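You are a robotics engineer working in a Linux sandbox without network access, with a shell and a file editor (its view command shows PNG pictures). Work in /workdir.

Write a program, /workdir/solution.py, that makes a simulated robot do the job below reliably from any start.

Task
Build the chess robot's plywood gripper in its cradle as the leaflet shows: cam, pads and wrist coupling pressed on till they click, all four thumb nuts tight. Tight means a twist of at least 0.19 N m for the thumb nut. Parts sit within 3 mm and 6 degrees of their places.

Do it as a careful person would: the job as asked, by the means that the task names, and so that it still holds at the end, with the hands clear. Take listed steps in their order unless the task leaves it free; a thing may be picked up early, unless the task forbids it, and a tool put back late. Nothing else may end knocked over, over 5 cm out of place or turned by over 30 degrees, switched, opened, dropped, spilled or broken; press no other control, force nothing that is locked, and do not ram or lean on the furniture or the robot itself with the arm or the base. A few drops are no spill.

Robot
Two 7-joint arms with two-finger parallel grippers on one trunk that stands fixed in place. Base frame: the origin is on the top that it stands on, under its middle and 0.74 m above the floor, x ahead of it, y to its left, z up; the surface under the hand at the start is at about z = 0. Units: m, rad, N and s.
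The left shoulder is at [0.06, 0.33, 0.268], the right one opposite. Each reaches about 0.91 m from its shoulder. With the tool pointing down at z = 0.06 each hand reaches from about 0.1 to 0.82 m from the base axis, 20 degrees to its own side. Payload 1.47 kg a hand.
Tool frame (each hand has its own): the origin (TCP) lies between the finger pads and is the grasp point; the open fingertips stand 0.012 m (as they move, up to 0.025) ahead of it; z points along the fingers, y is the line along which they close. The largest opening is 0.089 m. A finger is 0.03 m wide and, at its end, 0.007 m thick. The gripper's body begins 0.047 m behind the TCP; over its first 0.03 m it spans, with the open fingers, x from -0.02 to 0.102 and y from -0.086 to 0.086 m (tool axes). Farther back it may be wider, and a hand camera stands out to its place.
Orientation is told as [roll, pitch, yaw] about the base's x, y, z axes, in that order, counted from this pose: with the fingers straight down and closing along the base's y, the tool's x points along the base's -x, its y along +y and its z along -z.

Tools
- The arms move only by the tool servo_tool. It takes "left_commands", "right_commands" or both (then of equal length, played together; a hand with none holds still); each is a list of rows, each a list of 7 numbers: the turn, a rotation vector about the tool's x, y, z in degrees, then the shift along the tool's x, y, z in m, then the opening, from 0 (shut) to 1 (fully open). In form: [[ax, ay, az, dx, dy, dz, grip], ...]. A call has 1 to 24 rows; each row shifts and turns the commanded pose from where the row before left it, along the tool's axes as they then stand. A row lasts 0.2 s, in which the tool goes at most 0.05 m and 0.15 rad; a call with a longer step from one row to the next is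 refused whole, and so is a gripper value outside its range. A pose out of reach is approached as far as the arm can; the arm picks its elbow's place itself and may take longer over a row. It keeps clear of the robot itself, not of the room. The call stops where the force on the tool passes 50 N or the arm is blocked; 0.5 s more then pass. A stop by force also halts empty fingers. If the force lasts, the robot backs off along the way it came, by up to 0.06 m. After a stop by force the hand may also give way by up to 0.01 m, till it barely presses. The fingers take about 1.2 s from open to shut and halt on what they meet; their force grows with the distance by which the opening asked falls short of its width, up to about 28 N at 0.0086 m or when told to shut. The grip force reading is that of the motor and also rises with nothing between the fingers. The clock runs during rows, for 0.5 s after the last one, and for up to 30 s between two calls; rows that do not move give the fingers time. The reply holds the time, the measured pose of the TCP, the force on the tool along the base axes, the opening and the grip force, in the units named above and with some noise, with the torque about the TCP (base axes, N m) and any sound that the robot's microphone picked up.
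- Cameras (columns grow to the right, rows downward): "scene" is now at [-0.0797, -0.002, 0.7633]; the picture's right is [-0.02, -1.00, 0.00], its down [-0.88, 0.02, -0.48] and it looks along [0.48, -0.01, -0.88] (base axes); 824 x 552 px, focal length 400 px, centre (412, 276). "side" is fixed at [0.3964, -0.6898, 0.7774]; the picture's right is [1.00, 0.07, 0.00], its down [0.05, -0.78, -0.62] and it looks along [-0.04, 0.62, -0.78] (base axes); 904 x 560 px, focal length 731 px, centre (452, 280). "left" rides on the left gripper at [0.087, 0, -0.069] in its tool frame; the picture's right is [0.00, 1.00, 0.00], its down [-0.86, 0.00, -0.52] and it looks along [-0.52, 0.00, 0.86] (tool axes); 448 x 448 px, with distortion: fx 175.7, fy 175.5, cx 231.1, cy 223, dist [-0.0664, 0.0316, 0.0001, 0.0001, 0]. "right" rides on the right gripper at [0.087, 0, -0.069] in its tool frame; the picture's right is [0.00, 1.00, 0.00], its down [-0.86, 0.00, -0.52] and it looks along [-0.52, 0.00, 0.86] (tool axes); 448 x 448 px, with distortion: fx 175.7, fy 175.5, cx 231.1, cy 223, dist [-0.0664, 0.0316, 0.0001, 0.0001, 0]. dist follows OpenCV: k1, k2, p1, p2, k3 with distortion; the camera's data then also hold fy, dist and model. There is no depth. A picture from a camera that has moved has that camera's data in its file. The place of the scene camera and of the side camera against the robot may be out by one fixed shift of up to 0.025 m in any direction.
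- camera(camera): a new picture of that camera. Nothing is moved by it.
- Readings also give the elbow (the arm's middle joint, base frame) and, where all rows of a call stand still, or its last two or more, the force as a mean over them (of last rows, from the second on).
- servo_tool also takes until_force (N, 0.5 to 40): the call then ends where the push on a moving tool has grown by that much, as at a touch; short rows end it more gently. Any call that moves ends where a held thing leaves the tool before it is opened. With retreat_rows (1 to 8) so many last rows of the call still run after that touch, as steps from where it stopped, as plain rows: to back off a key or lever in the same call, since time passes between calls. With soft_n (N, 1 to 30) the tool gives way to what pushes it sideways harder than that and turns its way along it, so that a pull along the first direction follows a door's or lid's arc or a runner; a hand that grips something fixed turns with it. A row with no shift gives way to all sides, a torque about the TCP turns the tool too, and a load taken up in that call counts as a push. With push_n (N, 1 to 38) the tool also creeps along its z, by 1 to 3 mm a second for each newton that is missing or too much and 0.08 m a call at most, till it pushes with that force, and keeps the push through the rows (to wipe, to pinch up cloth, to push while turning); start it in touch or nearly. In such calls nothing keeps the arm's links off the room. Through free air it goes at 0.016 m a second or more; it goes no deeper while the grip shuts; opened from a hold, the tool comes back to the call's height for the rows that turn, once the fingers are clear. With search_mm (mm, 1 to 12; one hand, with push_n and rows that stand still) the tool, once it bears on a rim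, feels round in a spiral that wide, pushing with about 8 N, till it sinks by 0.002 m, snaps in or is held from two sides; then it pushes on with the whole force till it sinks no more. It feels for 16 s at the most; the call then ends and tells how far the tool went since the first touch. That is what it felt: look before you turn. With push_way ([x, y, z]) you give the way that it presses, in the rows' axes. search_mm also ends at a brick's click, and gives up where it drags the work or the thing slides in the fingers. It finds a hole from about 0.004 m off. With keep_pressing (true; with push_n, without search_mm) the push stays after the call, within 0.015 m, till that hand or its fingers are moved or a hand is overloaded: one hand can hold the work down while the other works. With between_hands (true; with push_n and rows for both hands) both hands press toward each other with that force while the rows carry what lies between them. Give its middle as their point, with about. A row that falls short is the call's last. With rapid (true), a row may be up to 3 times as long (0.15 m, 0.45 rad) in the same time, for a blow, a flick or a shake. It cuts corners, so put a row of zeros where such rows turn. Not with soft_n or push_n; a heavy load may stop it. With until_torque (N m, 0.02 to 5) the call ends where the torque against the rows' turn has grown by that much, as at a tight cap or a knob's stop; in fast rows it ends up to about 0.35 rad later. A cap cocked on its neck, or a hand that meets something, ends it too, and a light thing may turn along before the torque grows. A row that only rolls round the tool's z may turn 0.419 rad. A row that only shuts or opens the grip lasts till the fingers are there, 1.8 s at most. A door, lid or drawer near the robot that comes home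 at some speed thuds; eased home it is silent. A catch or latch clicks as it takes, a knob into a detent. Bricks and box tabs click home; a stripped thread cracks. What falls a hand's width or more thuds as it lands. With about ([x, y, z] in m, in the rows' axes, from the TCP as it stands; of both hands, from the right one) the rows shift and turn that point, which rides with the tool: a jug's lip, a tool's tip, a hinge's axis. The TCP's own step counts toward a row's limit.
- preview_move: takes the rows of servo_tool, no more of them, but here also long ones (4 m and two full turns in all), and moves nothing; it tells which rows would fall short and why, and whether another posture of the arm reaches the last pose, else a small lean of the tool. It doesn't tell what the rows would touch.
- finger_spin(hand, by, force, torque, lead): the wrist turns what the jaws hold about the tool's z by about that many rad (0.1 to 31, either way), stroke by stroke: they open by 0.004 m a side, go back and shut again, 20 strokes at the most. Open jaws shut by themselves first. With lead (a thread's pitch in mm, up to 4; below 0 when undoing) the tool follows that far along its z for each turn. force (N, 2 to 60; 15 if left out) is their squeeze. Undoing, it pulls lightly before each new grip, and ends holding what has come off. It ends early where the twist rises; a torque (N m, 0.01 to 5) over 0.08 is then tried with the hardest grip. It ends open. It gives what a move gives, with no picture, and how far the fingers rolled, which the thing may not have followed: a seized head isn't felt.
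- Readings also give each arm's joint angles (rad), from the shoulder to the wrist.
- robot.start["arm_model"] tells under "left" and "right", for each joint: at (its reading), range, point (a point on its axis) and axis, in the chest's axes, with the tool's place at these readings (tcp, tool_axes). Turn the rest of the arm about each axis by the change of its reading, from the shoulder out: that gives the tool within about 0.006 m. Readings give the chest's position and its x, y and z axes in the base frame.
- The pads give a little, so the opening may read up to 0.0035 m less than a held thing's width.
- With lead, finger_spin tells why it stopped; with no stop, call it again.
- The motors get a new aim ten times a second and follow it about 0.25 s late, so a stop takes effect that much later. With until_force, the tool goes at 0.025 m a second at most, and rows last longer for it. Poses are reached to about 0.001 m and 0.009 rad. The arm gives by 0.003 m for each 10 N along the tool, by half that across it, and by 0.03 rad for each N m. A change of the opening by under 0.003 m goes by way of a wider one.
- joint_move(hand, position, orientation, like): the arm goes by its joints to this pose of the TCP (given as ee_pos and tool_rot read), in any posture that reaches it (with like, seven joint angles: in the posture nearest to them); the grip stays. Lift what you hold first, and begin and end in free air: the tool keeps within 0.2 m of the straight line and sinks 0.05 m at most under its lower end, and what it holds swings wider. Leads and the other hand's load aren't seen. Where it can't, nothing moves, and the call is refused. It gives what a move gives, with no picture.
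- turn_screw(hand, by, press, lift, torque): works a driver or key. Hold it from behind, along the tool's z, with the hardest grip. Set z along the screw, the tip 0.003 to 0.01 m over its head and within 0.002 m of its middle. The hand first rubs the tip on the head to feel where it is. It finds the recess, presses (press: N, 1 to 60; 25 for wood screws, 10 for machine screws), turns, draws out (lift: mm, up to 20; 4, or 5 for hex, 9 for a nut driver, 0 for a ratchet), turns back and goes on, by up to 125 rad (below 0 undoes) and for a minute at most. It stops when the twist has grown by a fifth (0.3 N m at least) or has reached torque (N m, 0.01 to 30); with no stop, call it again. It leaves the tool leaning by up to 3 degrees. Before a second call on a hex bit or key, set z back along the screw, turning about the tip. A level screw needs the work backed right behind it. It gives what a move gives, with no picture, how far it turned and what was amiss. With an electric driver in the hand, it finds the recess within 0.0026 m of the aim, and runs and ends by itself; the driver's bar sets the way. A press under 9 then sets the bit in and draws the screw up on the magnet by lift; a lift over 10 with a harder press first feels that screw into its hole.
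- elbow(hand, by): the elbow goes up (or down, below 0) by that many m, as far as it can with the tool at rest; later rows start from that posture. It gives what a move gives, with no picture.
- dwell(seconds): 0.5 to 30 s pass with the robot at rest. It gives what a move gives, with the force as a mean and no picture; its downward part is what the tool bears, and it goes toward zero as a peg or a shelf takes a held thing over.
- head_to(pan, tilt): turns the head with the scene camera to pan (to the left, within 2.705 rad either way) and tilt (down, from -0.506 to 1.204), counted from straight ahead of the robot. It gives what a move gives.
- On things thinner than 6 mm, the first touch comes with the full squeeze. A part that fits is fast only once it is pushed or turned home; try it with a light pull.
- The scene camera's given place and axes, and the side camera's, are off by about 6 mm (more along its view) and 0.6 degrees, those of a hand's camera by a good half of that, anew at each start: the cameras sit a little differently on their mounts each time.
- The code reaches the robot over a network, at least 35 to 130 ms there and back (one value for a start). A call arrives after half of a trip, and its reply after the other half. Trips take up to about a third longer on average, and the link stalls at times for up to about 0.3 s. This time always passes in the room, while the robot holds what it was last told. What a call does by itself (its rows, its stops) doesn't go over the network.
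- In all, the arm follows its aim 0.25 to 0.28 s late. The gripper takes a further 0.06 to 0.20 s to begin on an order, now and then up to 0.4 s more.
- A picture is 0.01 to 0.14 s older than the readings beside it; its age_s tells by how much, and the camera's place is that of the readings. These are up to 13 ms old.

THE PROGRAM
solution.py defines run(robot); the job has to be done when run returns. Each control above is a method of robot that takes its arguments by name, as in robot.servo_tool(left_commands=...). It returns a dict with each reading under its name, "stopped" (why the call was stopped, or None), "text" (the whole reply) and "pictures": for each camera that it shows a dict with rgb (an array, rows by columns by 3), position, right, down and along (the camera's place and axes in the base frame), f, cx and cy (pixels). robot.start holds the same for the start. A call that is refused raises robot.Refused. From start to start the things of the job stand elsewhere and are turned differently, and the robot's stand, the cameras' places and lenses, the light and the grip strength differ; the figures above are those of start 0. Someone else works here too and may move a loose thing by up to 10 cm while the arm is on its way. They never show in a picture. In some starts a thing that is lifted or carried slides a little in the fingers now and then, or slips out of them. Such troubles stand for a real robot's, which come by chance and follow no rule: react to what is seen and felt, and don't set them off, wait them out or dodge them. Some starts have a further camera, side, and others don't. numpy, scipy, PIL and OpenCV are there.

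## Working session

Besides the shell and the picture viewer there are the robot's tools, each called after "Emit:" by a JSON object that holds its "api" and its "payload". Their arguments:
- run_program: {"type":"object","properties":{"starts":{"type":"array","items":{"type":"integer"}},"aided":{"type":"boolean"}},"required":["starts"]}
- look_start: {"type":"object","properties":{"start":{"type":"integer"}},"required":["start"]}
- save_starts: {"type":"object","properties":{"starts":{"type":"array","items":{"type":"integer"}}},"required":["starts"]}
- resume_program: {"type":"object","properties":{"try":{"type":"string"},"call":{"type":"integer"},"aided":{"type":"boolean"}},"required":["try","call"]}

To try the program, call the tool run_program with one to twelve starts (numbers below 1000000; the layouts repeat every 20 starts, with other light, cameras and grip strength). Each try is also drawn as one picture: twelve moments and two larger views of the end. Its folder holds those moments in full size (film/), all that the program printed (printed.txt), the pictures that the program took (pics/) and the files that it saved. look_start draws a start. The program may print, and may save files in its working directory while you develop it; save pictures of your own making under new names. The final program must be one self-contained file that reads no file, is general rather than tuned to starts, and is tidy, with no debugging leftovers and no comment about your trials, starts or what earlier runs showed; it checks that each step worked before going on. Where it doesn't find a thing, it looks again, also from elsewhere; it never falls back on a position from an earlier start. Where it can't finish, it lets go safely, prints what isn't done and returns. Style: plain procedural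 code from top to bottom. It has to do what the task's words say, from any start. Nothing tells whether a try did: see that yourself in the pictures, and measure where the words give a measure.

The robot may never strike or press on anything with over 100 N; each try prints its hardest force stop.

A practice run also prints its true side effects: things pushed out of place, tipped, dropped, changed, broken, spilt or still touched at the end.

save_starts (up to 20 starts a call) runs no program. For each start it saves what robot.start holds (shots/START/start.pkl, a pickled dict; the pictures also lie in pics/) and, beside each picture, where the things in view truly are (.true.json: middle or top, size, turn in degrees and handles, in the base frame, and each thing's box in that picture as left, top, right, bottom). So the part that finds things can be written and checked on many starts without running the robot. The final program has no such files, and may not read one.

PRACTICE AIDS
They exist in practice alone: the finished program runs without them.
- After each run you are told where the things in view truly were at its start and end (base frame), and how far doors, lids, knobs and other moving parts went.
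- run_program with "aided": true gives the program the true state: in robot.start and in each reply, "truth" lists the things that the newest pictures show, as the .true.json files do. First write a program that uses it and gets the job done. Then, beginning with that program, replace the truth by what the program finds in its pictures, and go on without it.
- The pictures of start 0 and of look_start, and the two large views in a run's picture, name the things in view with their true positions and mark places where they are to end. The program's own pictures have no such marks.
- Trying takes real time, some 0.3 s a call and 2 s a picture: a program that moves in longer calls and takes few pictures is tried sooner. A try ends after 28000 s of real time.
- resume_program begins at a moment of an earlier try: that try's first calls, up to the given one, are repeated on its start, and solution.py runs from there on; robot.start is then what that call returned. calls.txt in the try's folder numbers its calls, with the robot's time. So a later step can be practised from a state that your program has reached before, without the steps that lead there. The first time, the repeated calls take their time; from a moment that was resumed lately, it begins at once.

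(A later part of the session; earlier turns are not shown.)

```bash
cd /workdir; ls dev; wc -l dev/p[0-9]*.py dev/x_util.py
```

```text
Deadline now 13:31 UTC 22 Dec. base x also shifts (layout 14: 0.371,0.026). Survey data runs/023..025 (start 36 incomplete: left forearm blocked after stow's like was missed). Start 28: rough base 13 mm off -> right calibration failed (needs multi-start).
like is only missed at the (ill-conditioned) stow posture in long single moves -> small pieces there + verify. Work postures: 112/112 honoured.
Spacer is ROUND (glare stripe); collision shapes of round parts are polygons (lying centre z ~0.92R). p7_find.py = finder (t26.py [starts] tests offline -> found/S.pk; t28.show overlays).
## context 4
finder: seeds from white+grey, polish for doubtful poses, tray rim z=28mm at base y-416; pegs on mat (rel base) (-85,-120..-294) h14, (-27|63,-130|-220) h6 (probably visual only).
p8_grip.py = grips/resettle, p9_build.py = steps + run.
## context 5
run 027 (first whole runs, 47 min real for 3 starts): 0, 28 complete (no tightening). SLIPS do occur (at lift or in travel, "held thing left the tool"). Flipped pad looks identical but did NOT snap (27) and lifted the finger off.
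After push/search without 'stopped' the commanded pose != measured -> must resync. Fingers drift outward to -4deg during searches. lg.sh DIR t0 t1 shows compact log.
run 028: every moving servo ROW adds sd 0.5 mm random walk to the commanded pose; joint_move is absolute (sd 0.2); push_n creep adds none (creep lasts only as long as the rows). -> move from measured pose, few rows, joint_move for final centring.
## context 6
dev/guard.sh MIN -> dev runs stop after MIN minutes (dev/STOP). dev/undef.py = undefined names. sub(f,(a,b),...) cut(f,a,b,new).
all26.sh
base0.py
cal0.py
calib.pkl
devlib.py
e1.py
e10.py
e11.py
e2.py
e3.py
e4.py
e5.py
e6.py
e7.py
e8.py
e9.py
found
geo.py
guard.id
guard.sh
ins.py
lg.sh
m003.npy
m004L.npy
mk.sh
old1
p0_head.py
p1_shape.py
p2_fit.py
p3_kit.py
p4_arm.py
p5_room.py
p6_travel.py
p7_find.py
p8_grip.py
p9_build.py
pads.py
srch.py
sub.py
t1.py
t10.py
t11.py
t12.py
t13.py
t14.py
t15.py
t16.py
t17.py
t18.py
t19.py
t2.py
t20.py
t21.py
t22.py
t23.py
t24.py
t25.py
t26.py
t27.py
t28.py
t29.py
t3.py
t30.py
t31.py
t32.py
t33.py
t34.py
t35.py
t36.py
t4.py
t40.py
t41.py
t42.py
t43.py
t44.py
t45.py
t46.py
t47.py
t5.py
t50.py
t51.py
t6.py
t7.py
t8.py
t9.py
undef.py
x_phys.py
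x_util.py
   99 dev/p0_head.py
  111 dev/p1_shape.py
  135 dev/p2_fit.py
   86 dev/p3_kit.py
  144 dev/p4_arm.py
  148 dev/p5_room.py
  217 dev/p6_travel.py
  297 dev/p7_find.py
  279 dev/p8_grip.py
  343 dev/p9_build.py
   69 dev/x_util.py
 1928 total
```

```bash
cd /workdir/dev; cat p0_head.py p1_shape.py p2_fit.py p3_kit.py
```

```text
"""Builds the plywood gripper in its cradle, in the leaflet's order.

The hand cameras are calibrated on the base plate.  Every part is found by fitting its edges in
several pictures, stood upright if need be, measured again in the fingers, set on under force
control and looked at afterwards.  Lengths are in metres unless they are multiplied by MM.
"""
import functools
import itertools
import time

import cv2
import numpy as np
from scipy import ndimage
from scipy.spatial.transform import Rotation

MM = 0.001
UP = np.array([0.0, 0.0, 1.0])
HANDS = ("right", "left")
SIDE = {"right": -1, "left": 1}


class Trouble(Exception):
    """A step did not work out."""


# ---------------------------------------------------------------- poses (4 x 4 matrices)

def frame(position=(0, 0, 0), axes=None):
    pose = np.eye(4)
    pose[:3, 3] = position
    if axes is not None:
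        pose[:3, :3] = axes
    return pose


def turn(vector):
    return cv2.Rodrigues(np.asarray(vector, float))[0]


def spin(angle):
    return turn(UP * angle)


def turn_of(axes):
    return Rotation.from_matrix(axes).as_rotvec()


def inverse(pose):
    return frame(-pose[:3, :3].T @ pose[:3, 3], pose[:3, :3].T)


def apply(pose, points):
    return np.asarray(points) @ pose[:3, :3].T + pose[:3, 3]


def shifted(pose, shift):
    return frame(pose[:3, 3] + shift, pose[:3, :3])


def raised(pose, height):
    return shifted(pose, UP * height)


def dot(first, second):
    return np.einsum("...i,...i->...", first, second)


def unit(vectors):
    return vectors / np.sqrt(np.maximum(dot(vectors, vectors), 1e-24))[..., None]


def wrap(angle):
    return (angle + np.pi) % (2 * np.pi) - np.pi


def heading(vector):
    return np.arctan2(vector[1], vector[0])


def tilt_of(pose):
    return np.arccos(np.clip(pose[2, 2], -1, 1))


def aligning(source, target):
    """The shortest turn that takes one unit vector to another."""
    axis = np.cross(source, target)
    if np.linalg.norm(axis) < 1e-9:
        axis = np.cross(source, [0.6, 0.8, 0.0])
    return turn(unit(axis) * np.arccos(np.clip(source @ target, -1, 1)))


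def gap(first, second):
    return np.linalg.norm(first[:3, 3] - second[:3, 3])


def gap_xy(first, second):
    return np.linalg.norm(first[:2, 3] - second[:2, 3])


# ---------------------------------------------------------------- shapes: unions of convex prisms

def prism(outline, low, high, smooth=False):
    """A convex upright prism from sizes in mm; a smooth one has no upright edges."""
    outline = np.array(outline, float) * MM
    along = np.roll(outline, -1, 0) - outline
    if np.sum(outline[:, 0] * along[:, 1] - outline[:, 1] * along[:, 0]) < 0:
        return prism(outline[::-1] / MM, low, high, smooth)
    sides = unit(np.c_[along[:, 1], -along[:, 0], np.zeros(len(along))])
    corners = np.vstack([np.c_[outline, np.full(len(outline), z * MM)] for z in (low, high)])
    return {"outline": outline, "low": low * MM, "high": high * MM, "smooth": smooth, "corners": corners,
            "normals": np.vstack([sides, UP, -UP]),
            "offsets": np.r_[dot(sides[:, :2], outline), high * MM, -low * MM],
            "middle": corners.mean(0), "radius": np.linalg.norm(corners - corners.mean(0), axis=1).max()}


def box(x0, x1, y0, y1, low, high):
    return prism([(x0, y0), (x1, y0), (x1, y1), (x0, y1)], low, high)


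def polygon(radius, count):
    angles = np.arange(count) * 2 * np.pi / count
    return radius * np.c_[np.cos(angles), np.sin(angles)]


def oval(radius_x, radius_y, low, high, at=(0, 0)):
    return prism(polygon(1, 16 if radius_x < 4 else 32) * [radius_x, radius_y] + at, low, high, True)


def disc(radius, low, high, at=(0, 0)):
    return oval(radius, radius, low, high, at)


def bar(start, end, width, low, high):
    along = unit(np.subtract(end, start))
    side = np.array([-along[1], along[0]]) * width / 2
    return prism([start - side, end - side, end + side, start + side], low, high)


def depth_outside(solids, points):
    """Roughly how far each point lies outside the solids; below zero inside."""
    columns = np.reshape(points, (-1, 3)).T
    depths = np.min([(s["normals"] @ columns - s["offsets"][:, None]).max(0) for s in solids], axis=0)
    return depths.reshape(np.shape(points)[:-1])


def solid_edges(solid, step):
    """Rows of point, direction, normals of the two faces that meet there, outline-only flag."""
    rows = []
    outline, normals = solid["outline"], solid["normals"][:-2]
    for i, (start, end) in enumerate(zip(outline, np.roll(outline, -1, 0))):
        count = max(1, round(np.linalg.norm(end - start) / step))
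        along = np.r_[unit(end - start), 0]
        for share in (np.arange(count) + 0.5) / count:
            for z, face in ((solid["low"], -UP), (solid["high"], UP)):
                rows.append(np.r_[start + share * (end - start), z, along, face, normals[i], 0])
        count = max(1, round((solid["high"] - solid["low"]) / step))
        for share in (np.arange(count) + 0.5) / count:
            z = solid["low"] + share * (solid["high"] - solid["low"])
            rows.append(np.r_[start, z, UP, normals[i - 1], normals[i], solid["smooth"]])
    return np.array(rows)


def make_shape(solids, marks=(), step=2 * MM):
    """Edges and surface points of a union of solids.  Marks (holes, labels) show by their rims."""
    wires = [solid_edges(solid, step) for solid in solids]
    edges = np.vstack(wires)
    point, first, second = edges[:, 0:3], edges[:, 6:9], edges[:, 9:12]
    free_first = depth_outside(solids, point + 0.2 * MM * (first - second)) > 0
    free_second = depth_outside(solids, point + 0.2 * MM * (second - first)) > 0
    free_corner = depth_outside(solids, point + 0.2 * MM * (first + second)) > 0
    edges = edges[(free_first & free_second) | (free_second & ~free_corner) | (edges[:, 12] > 0) & free_corner]
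    for mark in marks:
        rim = solid_edges(mark, step)
        rim = rim[np.abs(rim[:, 8]) > 0.5]
        rim[:, 9:12] = rim[:, 6:9]
        edges = np.vstack([edges, rim[np.abs(depth_outside(solids, rim[:, 0:3])) < 0.1 * MM]])
    corners = np.vstack([solid["corners"] for solid in solids])
    middle = (corners.min(0) + corners.max(0)) / 2
    return {"solids": solids, "marks": marks, "wires": [wire[:, 0:3] for wire in wires],
            "corners": corners, "middle": middle, "radius": np.linalg.norm(corners - middle, axis=1).max(), "point": edges[:, 0:3], "along": edges[:, 3:6],
            "first": edges[:, 6:9], "second": edges[:, 9:12], "outline_only": edges[:, 12] > 0}


def gap_between(shape, pose, other, other_pose):
    """Roughly the distance between two shapes; below zero where they overlap."""
    relative = inverse(pose) @ other_pose
    least = depth_outside(shape["solids"], apply(relative, other["middle"])) - other["radius"]
    if least > 0.03:
        return least
    return min(depth_outside(shape["solids"], apply(relative, other["point"])).min(),
               depth_outside(other["solids"], apply(inverse(relative), shape["point"])).min())


def hidden(solids, points, eye):
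    """Which of the points the solids hide from the eye."""
    result = np.zeros(len(points), bool)
    rays = eye - points
    offsets = np.array([solid["middle"] for solid in solids])[:, None] - points
    misses = offsets - np.clip(dot(offsets, rays) / dot(rays, rays), 0, 1)[..., None] * rays
    close = dot(misses, misses) < np.array([[solid["radius"] ** 2] for solid in solids])
    for number in np.flatnonzero(close.any(1)):
        solid, near = solids[number], close[number]
        room = solid["offsets"][:, None] - 0.3 * MM - solid["normals"] @ points[near].T
        rate = solid["normals"] @ rays[near].T + 1e-12
        enter = np.where(rate < 0, room / rate, 0).max(0)
        leave = np.where(rate > 0, room / rate, 1).min(0)
        result[near] |= np.maximum(enter, 0) < np.minimum(leave, 1)
    return result


# ---------------------------------------------------------------- cameras and edge fitting

MOUNT = {hand: np.zeros(6) for hand in HANDS}  # each camera's shift and turn on its mount


def make_view(hand, picture, tool, opening):
    axes = np.stack([picture["right"], picture["down"], picture["along"]], 1)
    left, _, right = np.linalg.svd(axes)
    return {"hand": hand, "told": frame(picture["position"], left @ right), "tool": tool, "opening": opening,
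            "focal": np.array([picture["f"], picture["fy"]]), "centre": np.array([picture["cx"], picture["cy"]]),
            "dist": picture["dist"], "rgb": cv2.GaussianBlur(picture["rgb"].astype(np.float32), (0, 0), 0.6)}


def camera_pose(view):
    mount = MOUNT[view["hand"]]
    return view["told"] @ frame(mount[:3], turn(mount[3:]))


def project(view, points):
    local = apply(inverse(camera_pose(view)), points)
    flat = local[..., :2] / np.maximum(local[..., 2:], 1e-3)
    square = np.minimum(dot(flat, flat), 9)[..., None]
    return flat * (1 + view["dist"][0] * square + view["dist"][1] * square ** 2) * view["focal"] + view["centre"]


def sample(image, pixels):
    """The image's values at an array of fractional pixels; zero outside it."""
    flat = pixels.reshape(-1, 2).astype(np.float32)
    count = len(flat)
    rows = np.resize(flat, (count // 1024 + 1, 1024, 2))
    values = cv2.remap(image, rows, None, cv2.INTER_LINEAR).reshape((-1,) + image.shape[2:])[:count]
    return values.reshape(pixels.shape[:-1] + image.shape[2:])


def in_sight(view, points, blockers=()):
    """Which points lie in the picture, hidden neither by the gripper nor by the (solids, pose) blockers."""
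    pixels = project(view, points)
    seen = np.all((pixels > 5) & (pixels < np.array(view["rgb"].shape[1::-1]) - 6), 1)
    eye = camera_pose(view)[:3, 3]
    for solids, pose in [(finger_outlines(round(view["opening"] / MM)), view["tool"]), *blockers]:
        back = inverse(pose)
        seen[seen] = ~hidden(solids, apply(back, points[seen]), apply(back, eye))
    return seen


def facing_edges(shape, pose, view):
    sight = unit(apply(inverse(pose), camera_pose(view)[:3, 3]) - shape["point"])
    first, second = dot(sight, shape["first"]), dot(sight, shape["second"])
    return np.flatnonzero(np.where(shape["outline_only"], first * second < 0, np.maximum(first, second) > 0.08))


def visible_edges(shape, pose, view, blockers=()):
    index = facing_edges(shape, pose, view)
    return index[in_sight(view, apply(pose, shape["point"][index]), [(shape["solids"], pose), *blockers])]


def edge_pixels(shape, pose, view, index):
    """Edge points in the base frame, their pixels, their normals in the picture, and their weights."""
    points = apply(pose, shape["point"][index])
    pixels = project(view, points)
    along = project(view, points + MM * shape["along"][index] @ pose[:3, :3].T) - pixels
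    weight = np.minimum(np.linalg.norm(along, axis=1), 1)
    return points, pixels, unit(along)[:, ::-1] * [1, -1], weight


def find_edges(view, pixels, normals, reach):
    """Offset along each normal to the likeliest edge within reach pixels, and its clearness (0 to 1)."""
    steps = np.arange(-np.ceil(reach) - 1, np.ceil(reach) + 1.1, 0.5)
    line = pixels[:, None] + steps[:, None] * normals[:, None]
    side = normals[:, None, ::-1] * [0.8, -0.8]
    profile = (sample(view["rgb"], line + side) + sample(view["rgb"], line - side)) / 2
    change = profile[:, 2:] - profile[:, :-2]
    slope = np.sqrt(dot(change, change))
    contrast = slope[:, 1:-1] / (2.0 + profile[:, 2:-2] @ np.full(3, 0.035 / 3))
    before, peak, after = slope[:, :-2], slope[:, 1:-1], slope[:, 2:]
    offsets = steps[2:-2] + 0.25 * np.clip((after - before) / np.maximum(2 * peak - before - after, 1e-6), -1, 1)
    clearness = np.where((peak >= before) & (peak > after), contrast ** 2 / (1 + contrast ** 2), 0)
    best = np.argmax(clearness * np.exp(-(offsets / reach) ** 2), 1)
    rows = np.arange(len(pixels))
    return offsets[rows, best], clearness[rows, best]


def edge_equations(shape, pose, view, index, reach):
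    """Linear equations (rates, offsets, weights) in the shape's shift and turn and then in the mount's."""
    points, pixels, normals, weight = edge_pixels(shape, pose, view, index)
    offsets, clearness = find_edges(view, pixels, normals, reach)
    moved = project(view, points + 1e-5 * np.eye(3)[:, None])
    rate = dot(moved - pixels, normals).T / 1e-5
    camera = camera_pose(view)
    rates = np.c_[rate, np.cross(points - pose[:3, 3], rate), -rate @ camera[:3, :3],
                  -np.cross(points - camera[:3, 3], rate) @ camera[:3, :3]]
    return rates, offsets, weight * clearness ** 2


def robust_step(rates, offsets, weights, reach, spread, so_far):
    """Least squares that ignores stray edges and keeps the whole change within about the spread."""
    step = np.zeros(rates.shape[1])
    for scale in (reach, reach / 2, reach / 3):
        weighted = rates.T * (weights / (1 + ((offsets - rates @ step) / scale) ** 2) ** 2) / reach
        step = np.linalg.solve(weighted @ rates + np.diag(1 / spread ** 2), weighted @ offsets - so_far / spread ** 2)
    return step


def agreement(shape, pose, views, blockers=(), least=12):
    """The share of the shape's visible edges that the pictures show where they should be."""
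    found, total = 0.0, 0.0
    for view in views:
        index = visible_edges(shape, pose, view, blockers)
        if len(index):
            _, pixels, normals, weight = edge_pixels(shape, pose, view, index)
            offsets, clearness = find_edges(view, pixels, normals, 1.5)
            found += np.sum(weight * clearness * np.exp(-(offsets / 0.9) ** 2))
            total += weight.sum()
    return found / max(total, least)


def fit(shape, pose, views, spread, reaches=(4, 3, 2, 1.5, 1.5), blockers=(), calibrate=False):
    """Moves a pose till the shape's edges lie on those of the pictures; spread bounds shift and turn."""
    spread = np.r_[spread, [5 * MM] * 3, [0.01] * 3] if calibrate else np.array(spread, float)
    change = np.zeros(len(spread))
    for number, reach in enumerate(reaches):
        if number % 2 == 0:
            visible = [(view, visible_edges(shape, pose, view, blockers)) for view in views]
        equations = [edge_equations(shape, pose, view, index, reach) for view, index in visible if len(index)]
        if not equations:
            break
        rates, offsets, weights = (np.concatenate(column) for column in zip(*equations))
        step = robust_step(rates[:, :len(spread)], offsets, weights, reach, spread, change)
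        change += step
        pose = frame(pose[:3, 3] + step[:3], turn(step[3:6]) @ pose[:3, :3])
        if calibrate:
            MOUNT[views[0]["hand"]] += step[6:]
    return pose


# ---------------------------------------------------------------- the kit, in mm

MAT_TOP = 14 * MM
STUDS = [(45, 45), (45, -45), (-45, 45), (-45, -45)]
PIVOTS = [(-20, 24), (-20, -24)]
SHAFT = (20, 0)
FINGER_TIP = (-98, 0)


def plate_shape():
    solids = [box(-58, 58, -58, 58, 0, 9), box(-56, -47, -36, 36, 9, 35), box(-56, -47, -11, 11, 35, 44),
              box(4, 9.3, -16, 16, 9, 15), box(50.7, 56, -16, 16, 9, 15),
              box(9.3, 50.7, 10.7, 16, 9, 15), box(9.3, 50.7, -16, -10.7, 9, 15)]
    return make_shape(solids + [disc(3, 9, 78, at) for at in STUDS] + [disc(3, 9, 56, at) for at in PIVOTS], step=4 * MM)


def cradle_shape():
    solids = [box(-125, -109, -55, 55, 0, 35)]
    for side in (1, -1):
        solids += [box(58.9 * side, 70.7 * side, -35, 35, 0, 7), box(-35, 35, 58.9 * side, 70.7 * side, 0, 7)]
    return make_shape(solids, step=4 * MM)


def finger_shape(side):
    spine = [(48, 0), (-44, 0), (-72, 13 * side), FINGER_TIP]
    solids = [disc(17, 0, 12), disc(3, 12, 22.5, FINGER_TIP)] + [disc(7, 0, 12, at) for at in spine]
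    solids += [bar(start, end, 14.1, 0, 12) for start, end in zip(spine, spine[1:])]
    return make_shape(solids, [disc(6.1, 0, 12)], step=3 * MM)


def ring_shape(radius, height, bore):
    return make_shape([disc(radius, 0, height)], [disc(bore, 0, height)])


SHAPES = {
    "plate": plate_shape(),
    "servo": make_shape([box(-20, 20, -10, 10, 0, 25), disc(7, 25, 26, (-10, 0)), disc(2.9, 26, 34, (-10, 0))],
                        [box(-1.4, 17.2, -8, 8, 24.8, 25)]),
    "cam": make_shape([oval(22, 14, 0, 12)], [disc(3, 0, 12)]),
    "bush": make_shape([disc(10, 0, 26), disc(5.7, 26, 38.5)], [disc(3.3, 0, 38.5)]),
    "left finger": finger_shape(1),
    "right finger": finger_shape(-1),
    "collar": ring_shape(10, 9, 3.5),
    "pad": ring_shape(9, 14, 3.1),
    "spacer": ring_shape(6.9, 49, 3.4),
    "cover": make_shape([box(-58, 58, -58, 58, 0, 6), disc(7, 6, 22.5)], [disc(3.6, 0, 6, at) for at in STUDS], 3 * MM),
    "nut": make_shape([disc(7, 0, 4), disc(12.8, 4, 13)], [disc(3.1, 0, 13)]),
    "coupling": ring_shape(18, 18, 7),
}
CRADLE = cradle_shape()
BASE = make_shape(SHAPES["plate"]["solids"] + CRADLE["solids"], step=4 * MM)


def tip_reach(opening):
    """How far the fingertips stand ahead of the tool's point."""
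    return np.interp(opening, [0, 0.02, 0.04, 0.06, 0.075, 0.089], [24.6, 25, 24.2, 21.5, 17.8, 12.4]) * MM


@functools.cache
def hand_shape(opening_mm):
    """Fingers, body, camera and wrist, the last three with room to spare."""
    half, tip = opening_mm / 2, tip_reach(opening_mm * MM) / MM
    solids = [box(-26, 36, -55, 55, -75, -43), box(-41, 41, -57, 57, -150, -75), box(30, 109, -29, 29, -117, -50),
              prism(polygon(56, 8), -300, -150)]
    for side in (1, -1):
        for width, thick, low, high in ((15, 7, 0, 17), (16, 13, 17, 42), (16, 21, 42, 50), (16, 29, 50, 58),
                                        (16, 38, 58, 66), (14, min(52, 90 - half), 66, 105)):
            solids.append(box(-width, width, half * side, (half + thick) * side, tip - high, tip - low))
    return make_shape(solids, step=8 * MM)


def hand_at(opening):
    return hand_shape(round(float(opening) / MM))


@functools.cache
def finger_outlines(opening_mm):
    """The gripper as its camera sees it, a little enlarged."""
    half, tip = opening_mm / 2, tip_reach(opening_mm * MM) / MM
    solids = [box(-40, 40, -70, 70, -200, -42)]
    for side in (1, -1):
        for thick, low, high in ((8.5, -1, 15), (15, 15, 38), (26, 38, 50), (45, 50, 105)):
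            solids.append(box(-17, 17, (half - 0.7) * side, (half + thick) * side, tip - high, tip - low))
    return solids
```

```bash
cd /workdir/dev; cat p4_arm.py p5_room.py
```

```text
# ---------------------------------------------------------------- the arms

FINGERS_DOWN = np.diag([-1.0, 1.0, -1.0])
WIDEST = 0.089
CAMERA = np.array([0.087, 0, -0.069])  # in the tool frame
ARM = {"robot": None, "reading": None, "grip": {}, "at work": set(HANDS), "held": None, "clicked": False}


def reading(hand, name):
    return np.array(ARM["reading"][f"{hand}_{name}"])


def hands_in_turn():
    return sorted(HANDS, key=lambda hand: hand not in ARM["at work"])


def tool_pose(hand):
    axes = Rotation.from_euler("xyz", reading(hand, "tool_rot")).as_matrix() @ FINGERS_DOWN
    return frame(reading(hand, "ee_pos"), axes)


def tool_axes(yaw, lean=0.0):
    """Fingers down, turned by yaw; a lean above zero raises the camera."""
    return spin(yaw) @ FINGERS_DOWN @ turn([0, lean, 0])


def forward(hand, joints):
    """The tool's pose, and a point and the direction of each joint's axis."""
    start = ARM["robot"].start
    model = start["arm_model"][hand]
    pose, points, axes = frame(start["chest position"]), [], []
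    for point, axis, angle in zip(np.array(model["point"]), unit(np.array(model["axis"])), joints - model["at"]):
        points.append(apply(pose, point))
        axes.append(pose[:3, :3] @ axis)
        step = turn(axis * angle)
        pose = pose @ frame(point - step @ point, step)
    return pose @ frame(model["tcp"], np.transpose(model["tool_axes"])), np.array(points), np.array(axes)


def shoulder(hand):
    start = ARM["robot"].start
    return np.add(start["chest position"], start["arm_model"][hand]["point"][0])


def solve_joints(hand, target, swivel, seed=None):
    """Joint angles for a tool pose with the third joint at swivel, or None."""
    side = -SIDE[hand]
    azimuth = heading(target[:3, 3] - shoulder(hand))
    roll = wrap(side * (azimuth - heading(target[:3, 1]) + np.pi / 2) - np.pi)
    joints = np.array([side * azimuth - swivel, 0.0, swivel, 1.9, 0.0, 1.2, roll] if seed is None else seed)
    joints[2] = swivel
    free = [0, 1, 3, 4, 5, 6]
    for _ in range(25):
        pose, points, axes = forward(hand, joints)
        error = np.r_[target[:3, 3] - pose[:3, 3], 0.3 * cv2.Rodrigues(target[:3, :3] @ pose[:3, :3].T)[0][:, 0]]
        if np.linalg.norm(error) < 3e-4:
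            if seed is None:
                joints[6] = wrap(joints[6])
            low, high = np.transpose(ARM["robot"].start["arm_model"][hand]["range"])
            return joints if np.all((joints > low + 0.15) & (joints < high - 0.15)) and abs(joints[5]) > 0.25 else None
        rates = np.vstack([np.cross(axes, pose[:3, 3] - points).T, 0.3 * axes.T])[:, free]
        step = np.linalg.solve(rates.T @ rates + 1e-4 * np.eye(6), rates.T @ error)
        joints[free] += step * min(1, 0.4 / np.abs(step).max())
    return None


def note(reply):
    ARM["reading"] = reply
    heard = reply["text"].partition("heard:")[2].partition("\n")[0]
    ARM["clicked"] |= "snap" in heard or "click" in heard
    if ARM["held"] and "left the tool" in (reply.get("stopped") or ""):
        ARM["held"]["lost"] = True
    return reply


def rows_between(start, end, grip, step):
    vector = turn_of(start[:3, :3].T @ end[:3, :3])
    shift = end[:3, 3] - start[:3, 3]
    count = max(1, int(np.ceil(max(np.linalg.norm(shift) / step, np.linalg.norm(vector) / 0.14))))
    return [[*np.degrees(vector / count), *((start[:3, :3] @ turn(vector * i / count)).T @ shift / count), grip]
            for i in range(count)]


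def still(hand, count):
    return [[0, 0, 0, 0, 0, 0, ARM["grip"][hand]]] * count


def send(hand, rows, **options):
    rows = [[float(value) for value in row] for row in rows]
    return note(ARM["robot"].servo_tool(**{f"{hand}_commands": rows}, **options))


def move(hand, target, step=0.049, rest=0, **options):
    """A straight line in as few rows as may be, since each adds to the error; False where it was stopped."""
    rows = rows_between(tool_pose(hand), target, ARM["grip"][hand], step) + still(hand, rest)
    return not any(send(hand, rows[first:first + 24], **options)["stopped"] for first in range(0, len(rows), 24))


def move_up(hand, height, **options):
    return move(hand, raised(tool_pose(hand), height), **options)


def move_joints(hand, tool, like):
    angles = Rotation.from_matrix(tool[:3, :3] @ FINGERS_DOWN).as_euler("xyz")
    reply = note(ARM["robot"].joint_move(hand=hand, position=tool[:3, 3].tolist(), orientation=angles.tolist(),
                                         like=like.tolist()))
    if reply["stopped"]:
        raise Trouble(f"the {hand} arm was stopped on its way")


def move_exactly(hand, tool):
    """A short move through free air, by the joints, which is the more exact way."""
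    try:
        move_joints(hand, tool, reading(hand, "joint angles"))
    except ARM["robot"].Refused:
        move(hand, tool, rest=1)


def set_opening(hand, width):
    ARM["grip"][hand] = float(np.clip(width / WIDEST, 0, 1))
    send(hand, still(hand, 1))
    return float(reading(hand, "opening"))


def is_holding():
    held = ARM["held"]
    return bool(held) and not held["lost"] and reading(held["hand"], "opening") > held["width"] - 5 * MM


def check_hold():
    if ARM["held"] and not is_holding():
        raise Trouble(f"the {ARM['held']['thing']['kind']} has slipped out")


def held_pose():
    return tool_pose(ARM["held"]["hand"]) @ ARM["held"]["in tool"]


def take_view(hand):
    time.sleep(0.3)
    picture = ARM["robot"].camera(camera=hand)["pictures"][hand]
    return make_view(hand, picture, tool_pose(hand), float(reading(hand, "opening")))


# ---------------------------------------------------------------- the room: mat, base plate, leaflet

ROOM = {"base": None, "cast": {}, "fixed": {}, "felt": []}
THINGS = []  # the parts that lie about or sit in the assembly: kind, pose, how sure, and step if built
MAT = make_shape([box(-200, 100, -380, 380, -14, 0)], step=12 * MM)
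PALETTE = {  # logarithms of red and of blue over green, counted from the mean of mat and table
    "ground": [(-0.05, -0.175), (0, 0), (0.05, 0.175)],
    "orange": [(0.9, -0.8), (0.75, -0.52), (1.1, -0.7)],
    "red": [(1.2, -0.08), (0.85, -0.03)],
    "brass": [(0.47, -0.66), (0.5, -1.0), (0.15, -0.7)],
    "blue": [(-0.17, 0.48), (0, 0.41)],
    "wood": [(0.35, -0.26), (0.44, -0.36)],
    "grey": [(0.27, 0), (0.3, -0.07)],
}
COLOURS = [*PALETTE, "white"]


def chroma(rgb):
    logs = np.log(rgb + 4)
    return logs[..., ::2] - logs[..., 1:2]


def grid(low, high, step):
    return np.stack(np.meshgrid(*[np.arange(a, b + 1e-9, step) for a, b in zip(low, high)], indexing="ij"), -1)


def clear_pixels(view, pixels):
    """Which pixels lie in the picture and off the open fingers."""
    across, down = pixels[..., 0], pixels[..., 1]
    between = np.abs(across - view["centre"][0]) < 50
    return (across > 3) & (across < 444) & (down > 3) & (down < np.where(between, 350, 250))


def plan_chroma(views, points):
    """The middling chroma of points over the views; not a number where none shows them."""
    layers = []
    for view in views:
        pixels = project(view, points)
        layers.append(np.where(clear_pixels(view, pixels)[..., None], chroma(sample(view["rgb"], pixels)), np.nan))
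    layers = np.sort(layers, axis=0)
    middle = np.sum(~np.isnan(layers), axis=0, keepdims=True) // 2
    return np.take_along_axis(layers, middle, axis=0)[0]


def largest_patch(mask):
    labels, _ = ndimage.label(mask)
    return labels == np.argmax(np.bincount(labels.ravel(), mask.ravel()))


def find_base(views):
    """The base plate's pose from the green mat that carries its cradle, or None."""
    points = grid((0.08, -0.6, MAT_TOP), (0.7, 0.6, MAT_TOP), 3 * MM)[:, :, 0]
    colours = plan_chroma(views, points)
    green = largest_patch(ndimage.binary_opening(np.all(colours < -0.08, axis=2), iterations=2))
    middle, (long, short), angle = cv2.minAreaRect(points[green][:, :2].astype(np.float32))
    if abs(max(long, short) - 0.76) > 0.05 or abs(min(long, short) - 0.3) > 0.05:
        return None
    yaw = wrap(2 * np.radians(angle + (90 if long > short else 0))) / 2
    pose = frame([*middle, MAT_TOP], spin(yaw)) @ frame([50 * MM, 0, 0])
    return fit(MAT, pose, views, [10 * MM, 10 * MM, 1e-5, 1e-5, 1e-5, 0.02], (10, 8, 6, 4))


def calibrate(views, rough):
    """Finds one camera's place on its mount, and the base plate's pose, from views all round the plate."""
    spread = [8 * MM, 8 * MM, 1e-5, 1e-5, 1e-5, 0.02]
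    for x, y in sorted(itertools.product((0, 8, -8, 16, -16), repeat=2), key=np.linalg.norm):
        MOUNT[views[0]["hand"]][:] = 0
        base = fit(BASE, shifted(rough, [x * MM, y * MM, 0]), views, spread, (9, 8, 6, 5, 4, 3), calibrate=True)
        base = fit(BASE, base, views, spread, (3, 2, 1.5, 1.5), calibrate=True)
        if agreement(BASE, base, views) > 0.52:
            return base
    raise Trouble("the base plate is not to be made out")


def learn_colours(hand, views):
    """Notes the chroma halfway between mat and table as this hand's camera sees them."""
    mat = apply(ROOM["base"], grid((-0.19, -0.37, 0), (0.09, 0.37, 0), 0.01))
    table = apply(ROOM["base"], grid((-0.28, -0.25, -MAT_TOP), (-0.21, 0.25, -MAT_TOP), 0.01))
    chromas = [np.nanmedian(plan_chroma(views, points.reshape(-1, 3)), axis=0) for points in (mat, table)]
    ROOM["cast"][hand] = np.mean(chromas, 0).astype(np.float32)


@functools.cache
def palette_table():
    """The number of the nearest colour for chromas from -2 to 2 in steps of 0.02."""
    chromas = grid((-2, -2), (2, 2), 0.02)[:, :, None]
    return np.argmin([dot(chromas - shades, chromas - shades).min(2) for shades in PALETTE.values()], 0)


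def sort_colours(views):
    """Gives each view a map with the number of each pixel's colour; grey far brighter than the ground is white."""
    for view in views:
        cells = np.clip((chroma(view["rgb"]) - ROOM["cast"][view["hand"]] + 2.01) / 0.02, 0, 200).astype(int)
        colours = palette_table()[cells[..., 0], cells[..., 1]].astype(np.uint8)
        ground, light = (colours == 0) + np.float32(0.01), view["rgb"][..., 1]
        usual = cv2.blur(light * ground, (41, 41)) / cv2.blur(ground, (41, 41))
        colours[(colours == COLOURS.index("grey")) & (light > 1.2 * usual)] = COLOURS.index("white")
        view["colours"] = colours


def explain(views, shape, pose, colours):
    """Takes the pixels of these colours within a known shape's outline out of the vote."""
    numbers = [COLOURS.index(colour) for colour in colours]
    for view in views:
        outline = np.zeros_like(view["colours"])
        for wire in shape["wires"]:
            points = apply(pose, wire)
            points = points[apply(inverse(camera_pose(view)), points)[:, 2] > 0.02]
            if len(points):
                hull = cv2.convexHull(np.rint(project(view, points)).astype(np.int32))
                cv2.fillConvexPoly(outline, hull, 1)
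                cv2.polylines(outline, [hull], True, 1, 3)
        view["colours"][(outline > 0) & np.isin(view["colours"], numbers)] = len(COLOURS)


def votes(views, points):
    """For each colour of the palette, the share of the near views that show it at each point."""
    flat = points.reshape(-1, 3)
    counts = np.zeros((len(COLOURS) + 1, len(flat)), np.float32)
    for view in views:
        sight = flat - view["told"][:3, 3]
        near = np.flatnonzero(dot(sight, sight) < 0.37 ** 2)
        pixels = np.rint(project(view, flat[near])).astype(int)
        seen = clear_pixels(view, pixels)
        counts[view["colours"][pixels[seen, 1], pixels[seen, 0]], near[seen]] += 1
    return (counts[:-1] / np.maximum(counts[:-1].sum(0), 2.5)).reshape((-1,) + points.shape[:-1])


def share_of(colours, views, points):
    return votes(views, points)[[COLOURS.index(colour) for colour in colours]].sum(0)


def floor_height(points):
    """The height of mat, trays or table under the points."""
    x, y, _ = np.moveaxis(apply(inverse(ROOM["base"]), points), -1, 0)
    return MAT_TOP * ((np.abs(x + 0.05) < 0.15) & (np.abs(y) < 0.38)) + 28 * MM * ((np.abs(x) < 0.21) & (y < -0.417))


def find_leaflet(views):
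    """The pose of the middle of the leaflet's foot, behind the mat."""
    points = apply(ROOM["base"], grid((0.102, -0.5, -MAT_TOP), (0.24, 0.5, -MAT_TOP), 2 * MM)[:, :, 0])
    card = largest_patch(ndimage.binary_opening(share_of(COLOURS[1:], views, points) > 0.6, np.ones((15, 25))))
    columns = np.flatnonzero(card.any(0))
    foot = points[card.argmax(0)[columns], columns]
    foot = foot[np.abs(foot[:, 0] - np.median(foot[:, 0])) < 0.025]
    along_x, along_y, x, y = cv2.fitLine(foot[:, :2].astype(np.float32), cv2.DIST_L1, 0, 0.01, 0.001)[:, 0]
    middle = (foot[0, 1] + foot[-1, 1]) / 2
    return frame([x + (middle - y) * along_x / along_y, middle, 0], spin(-np.arctan(along_x / along_y)))
```

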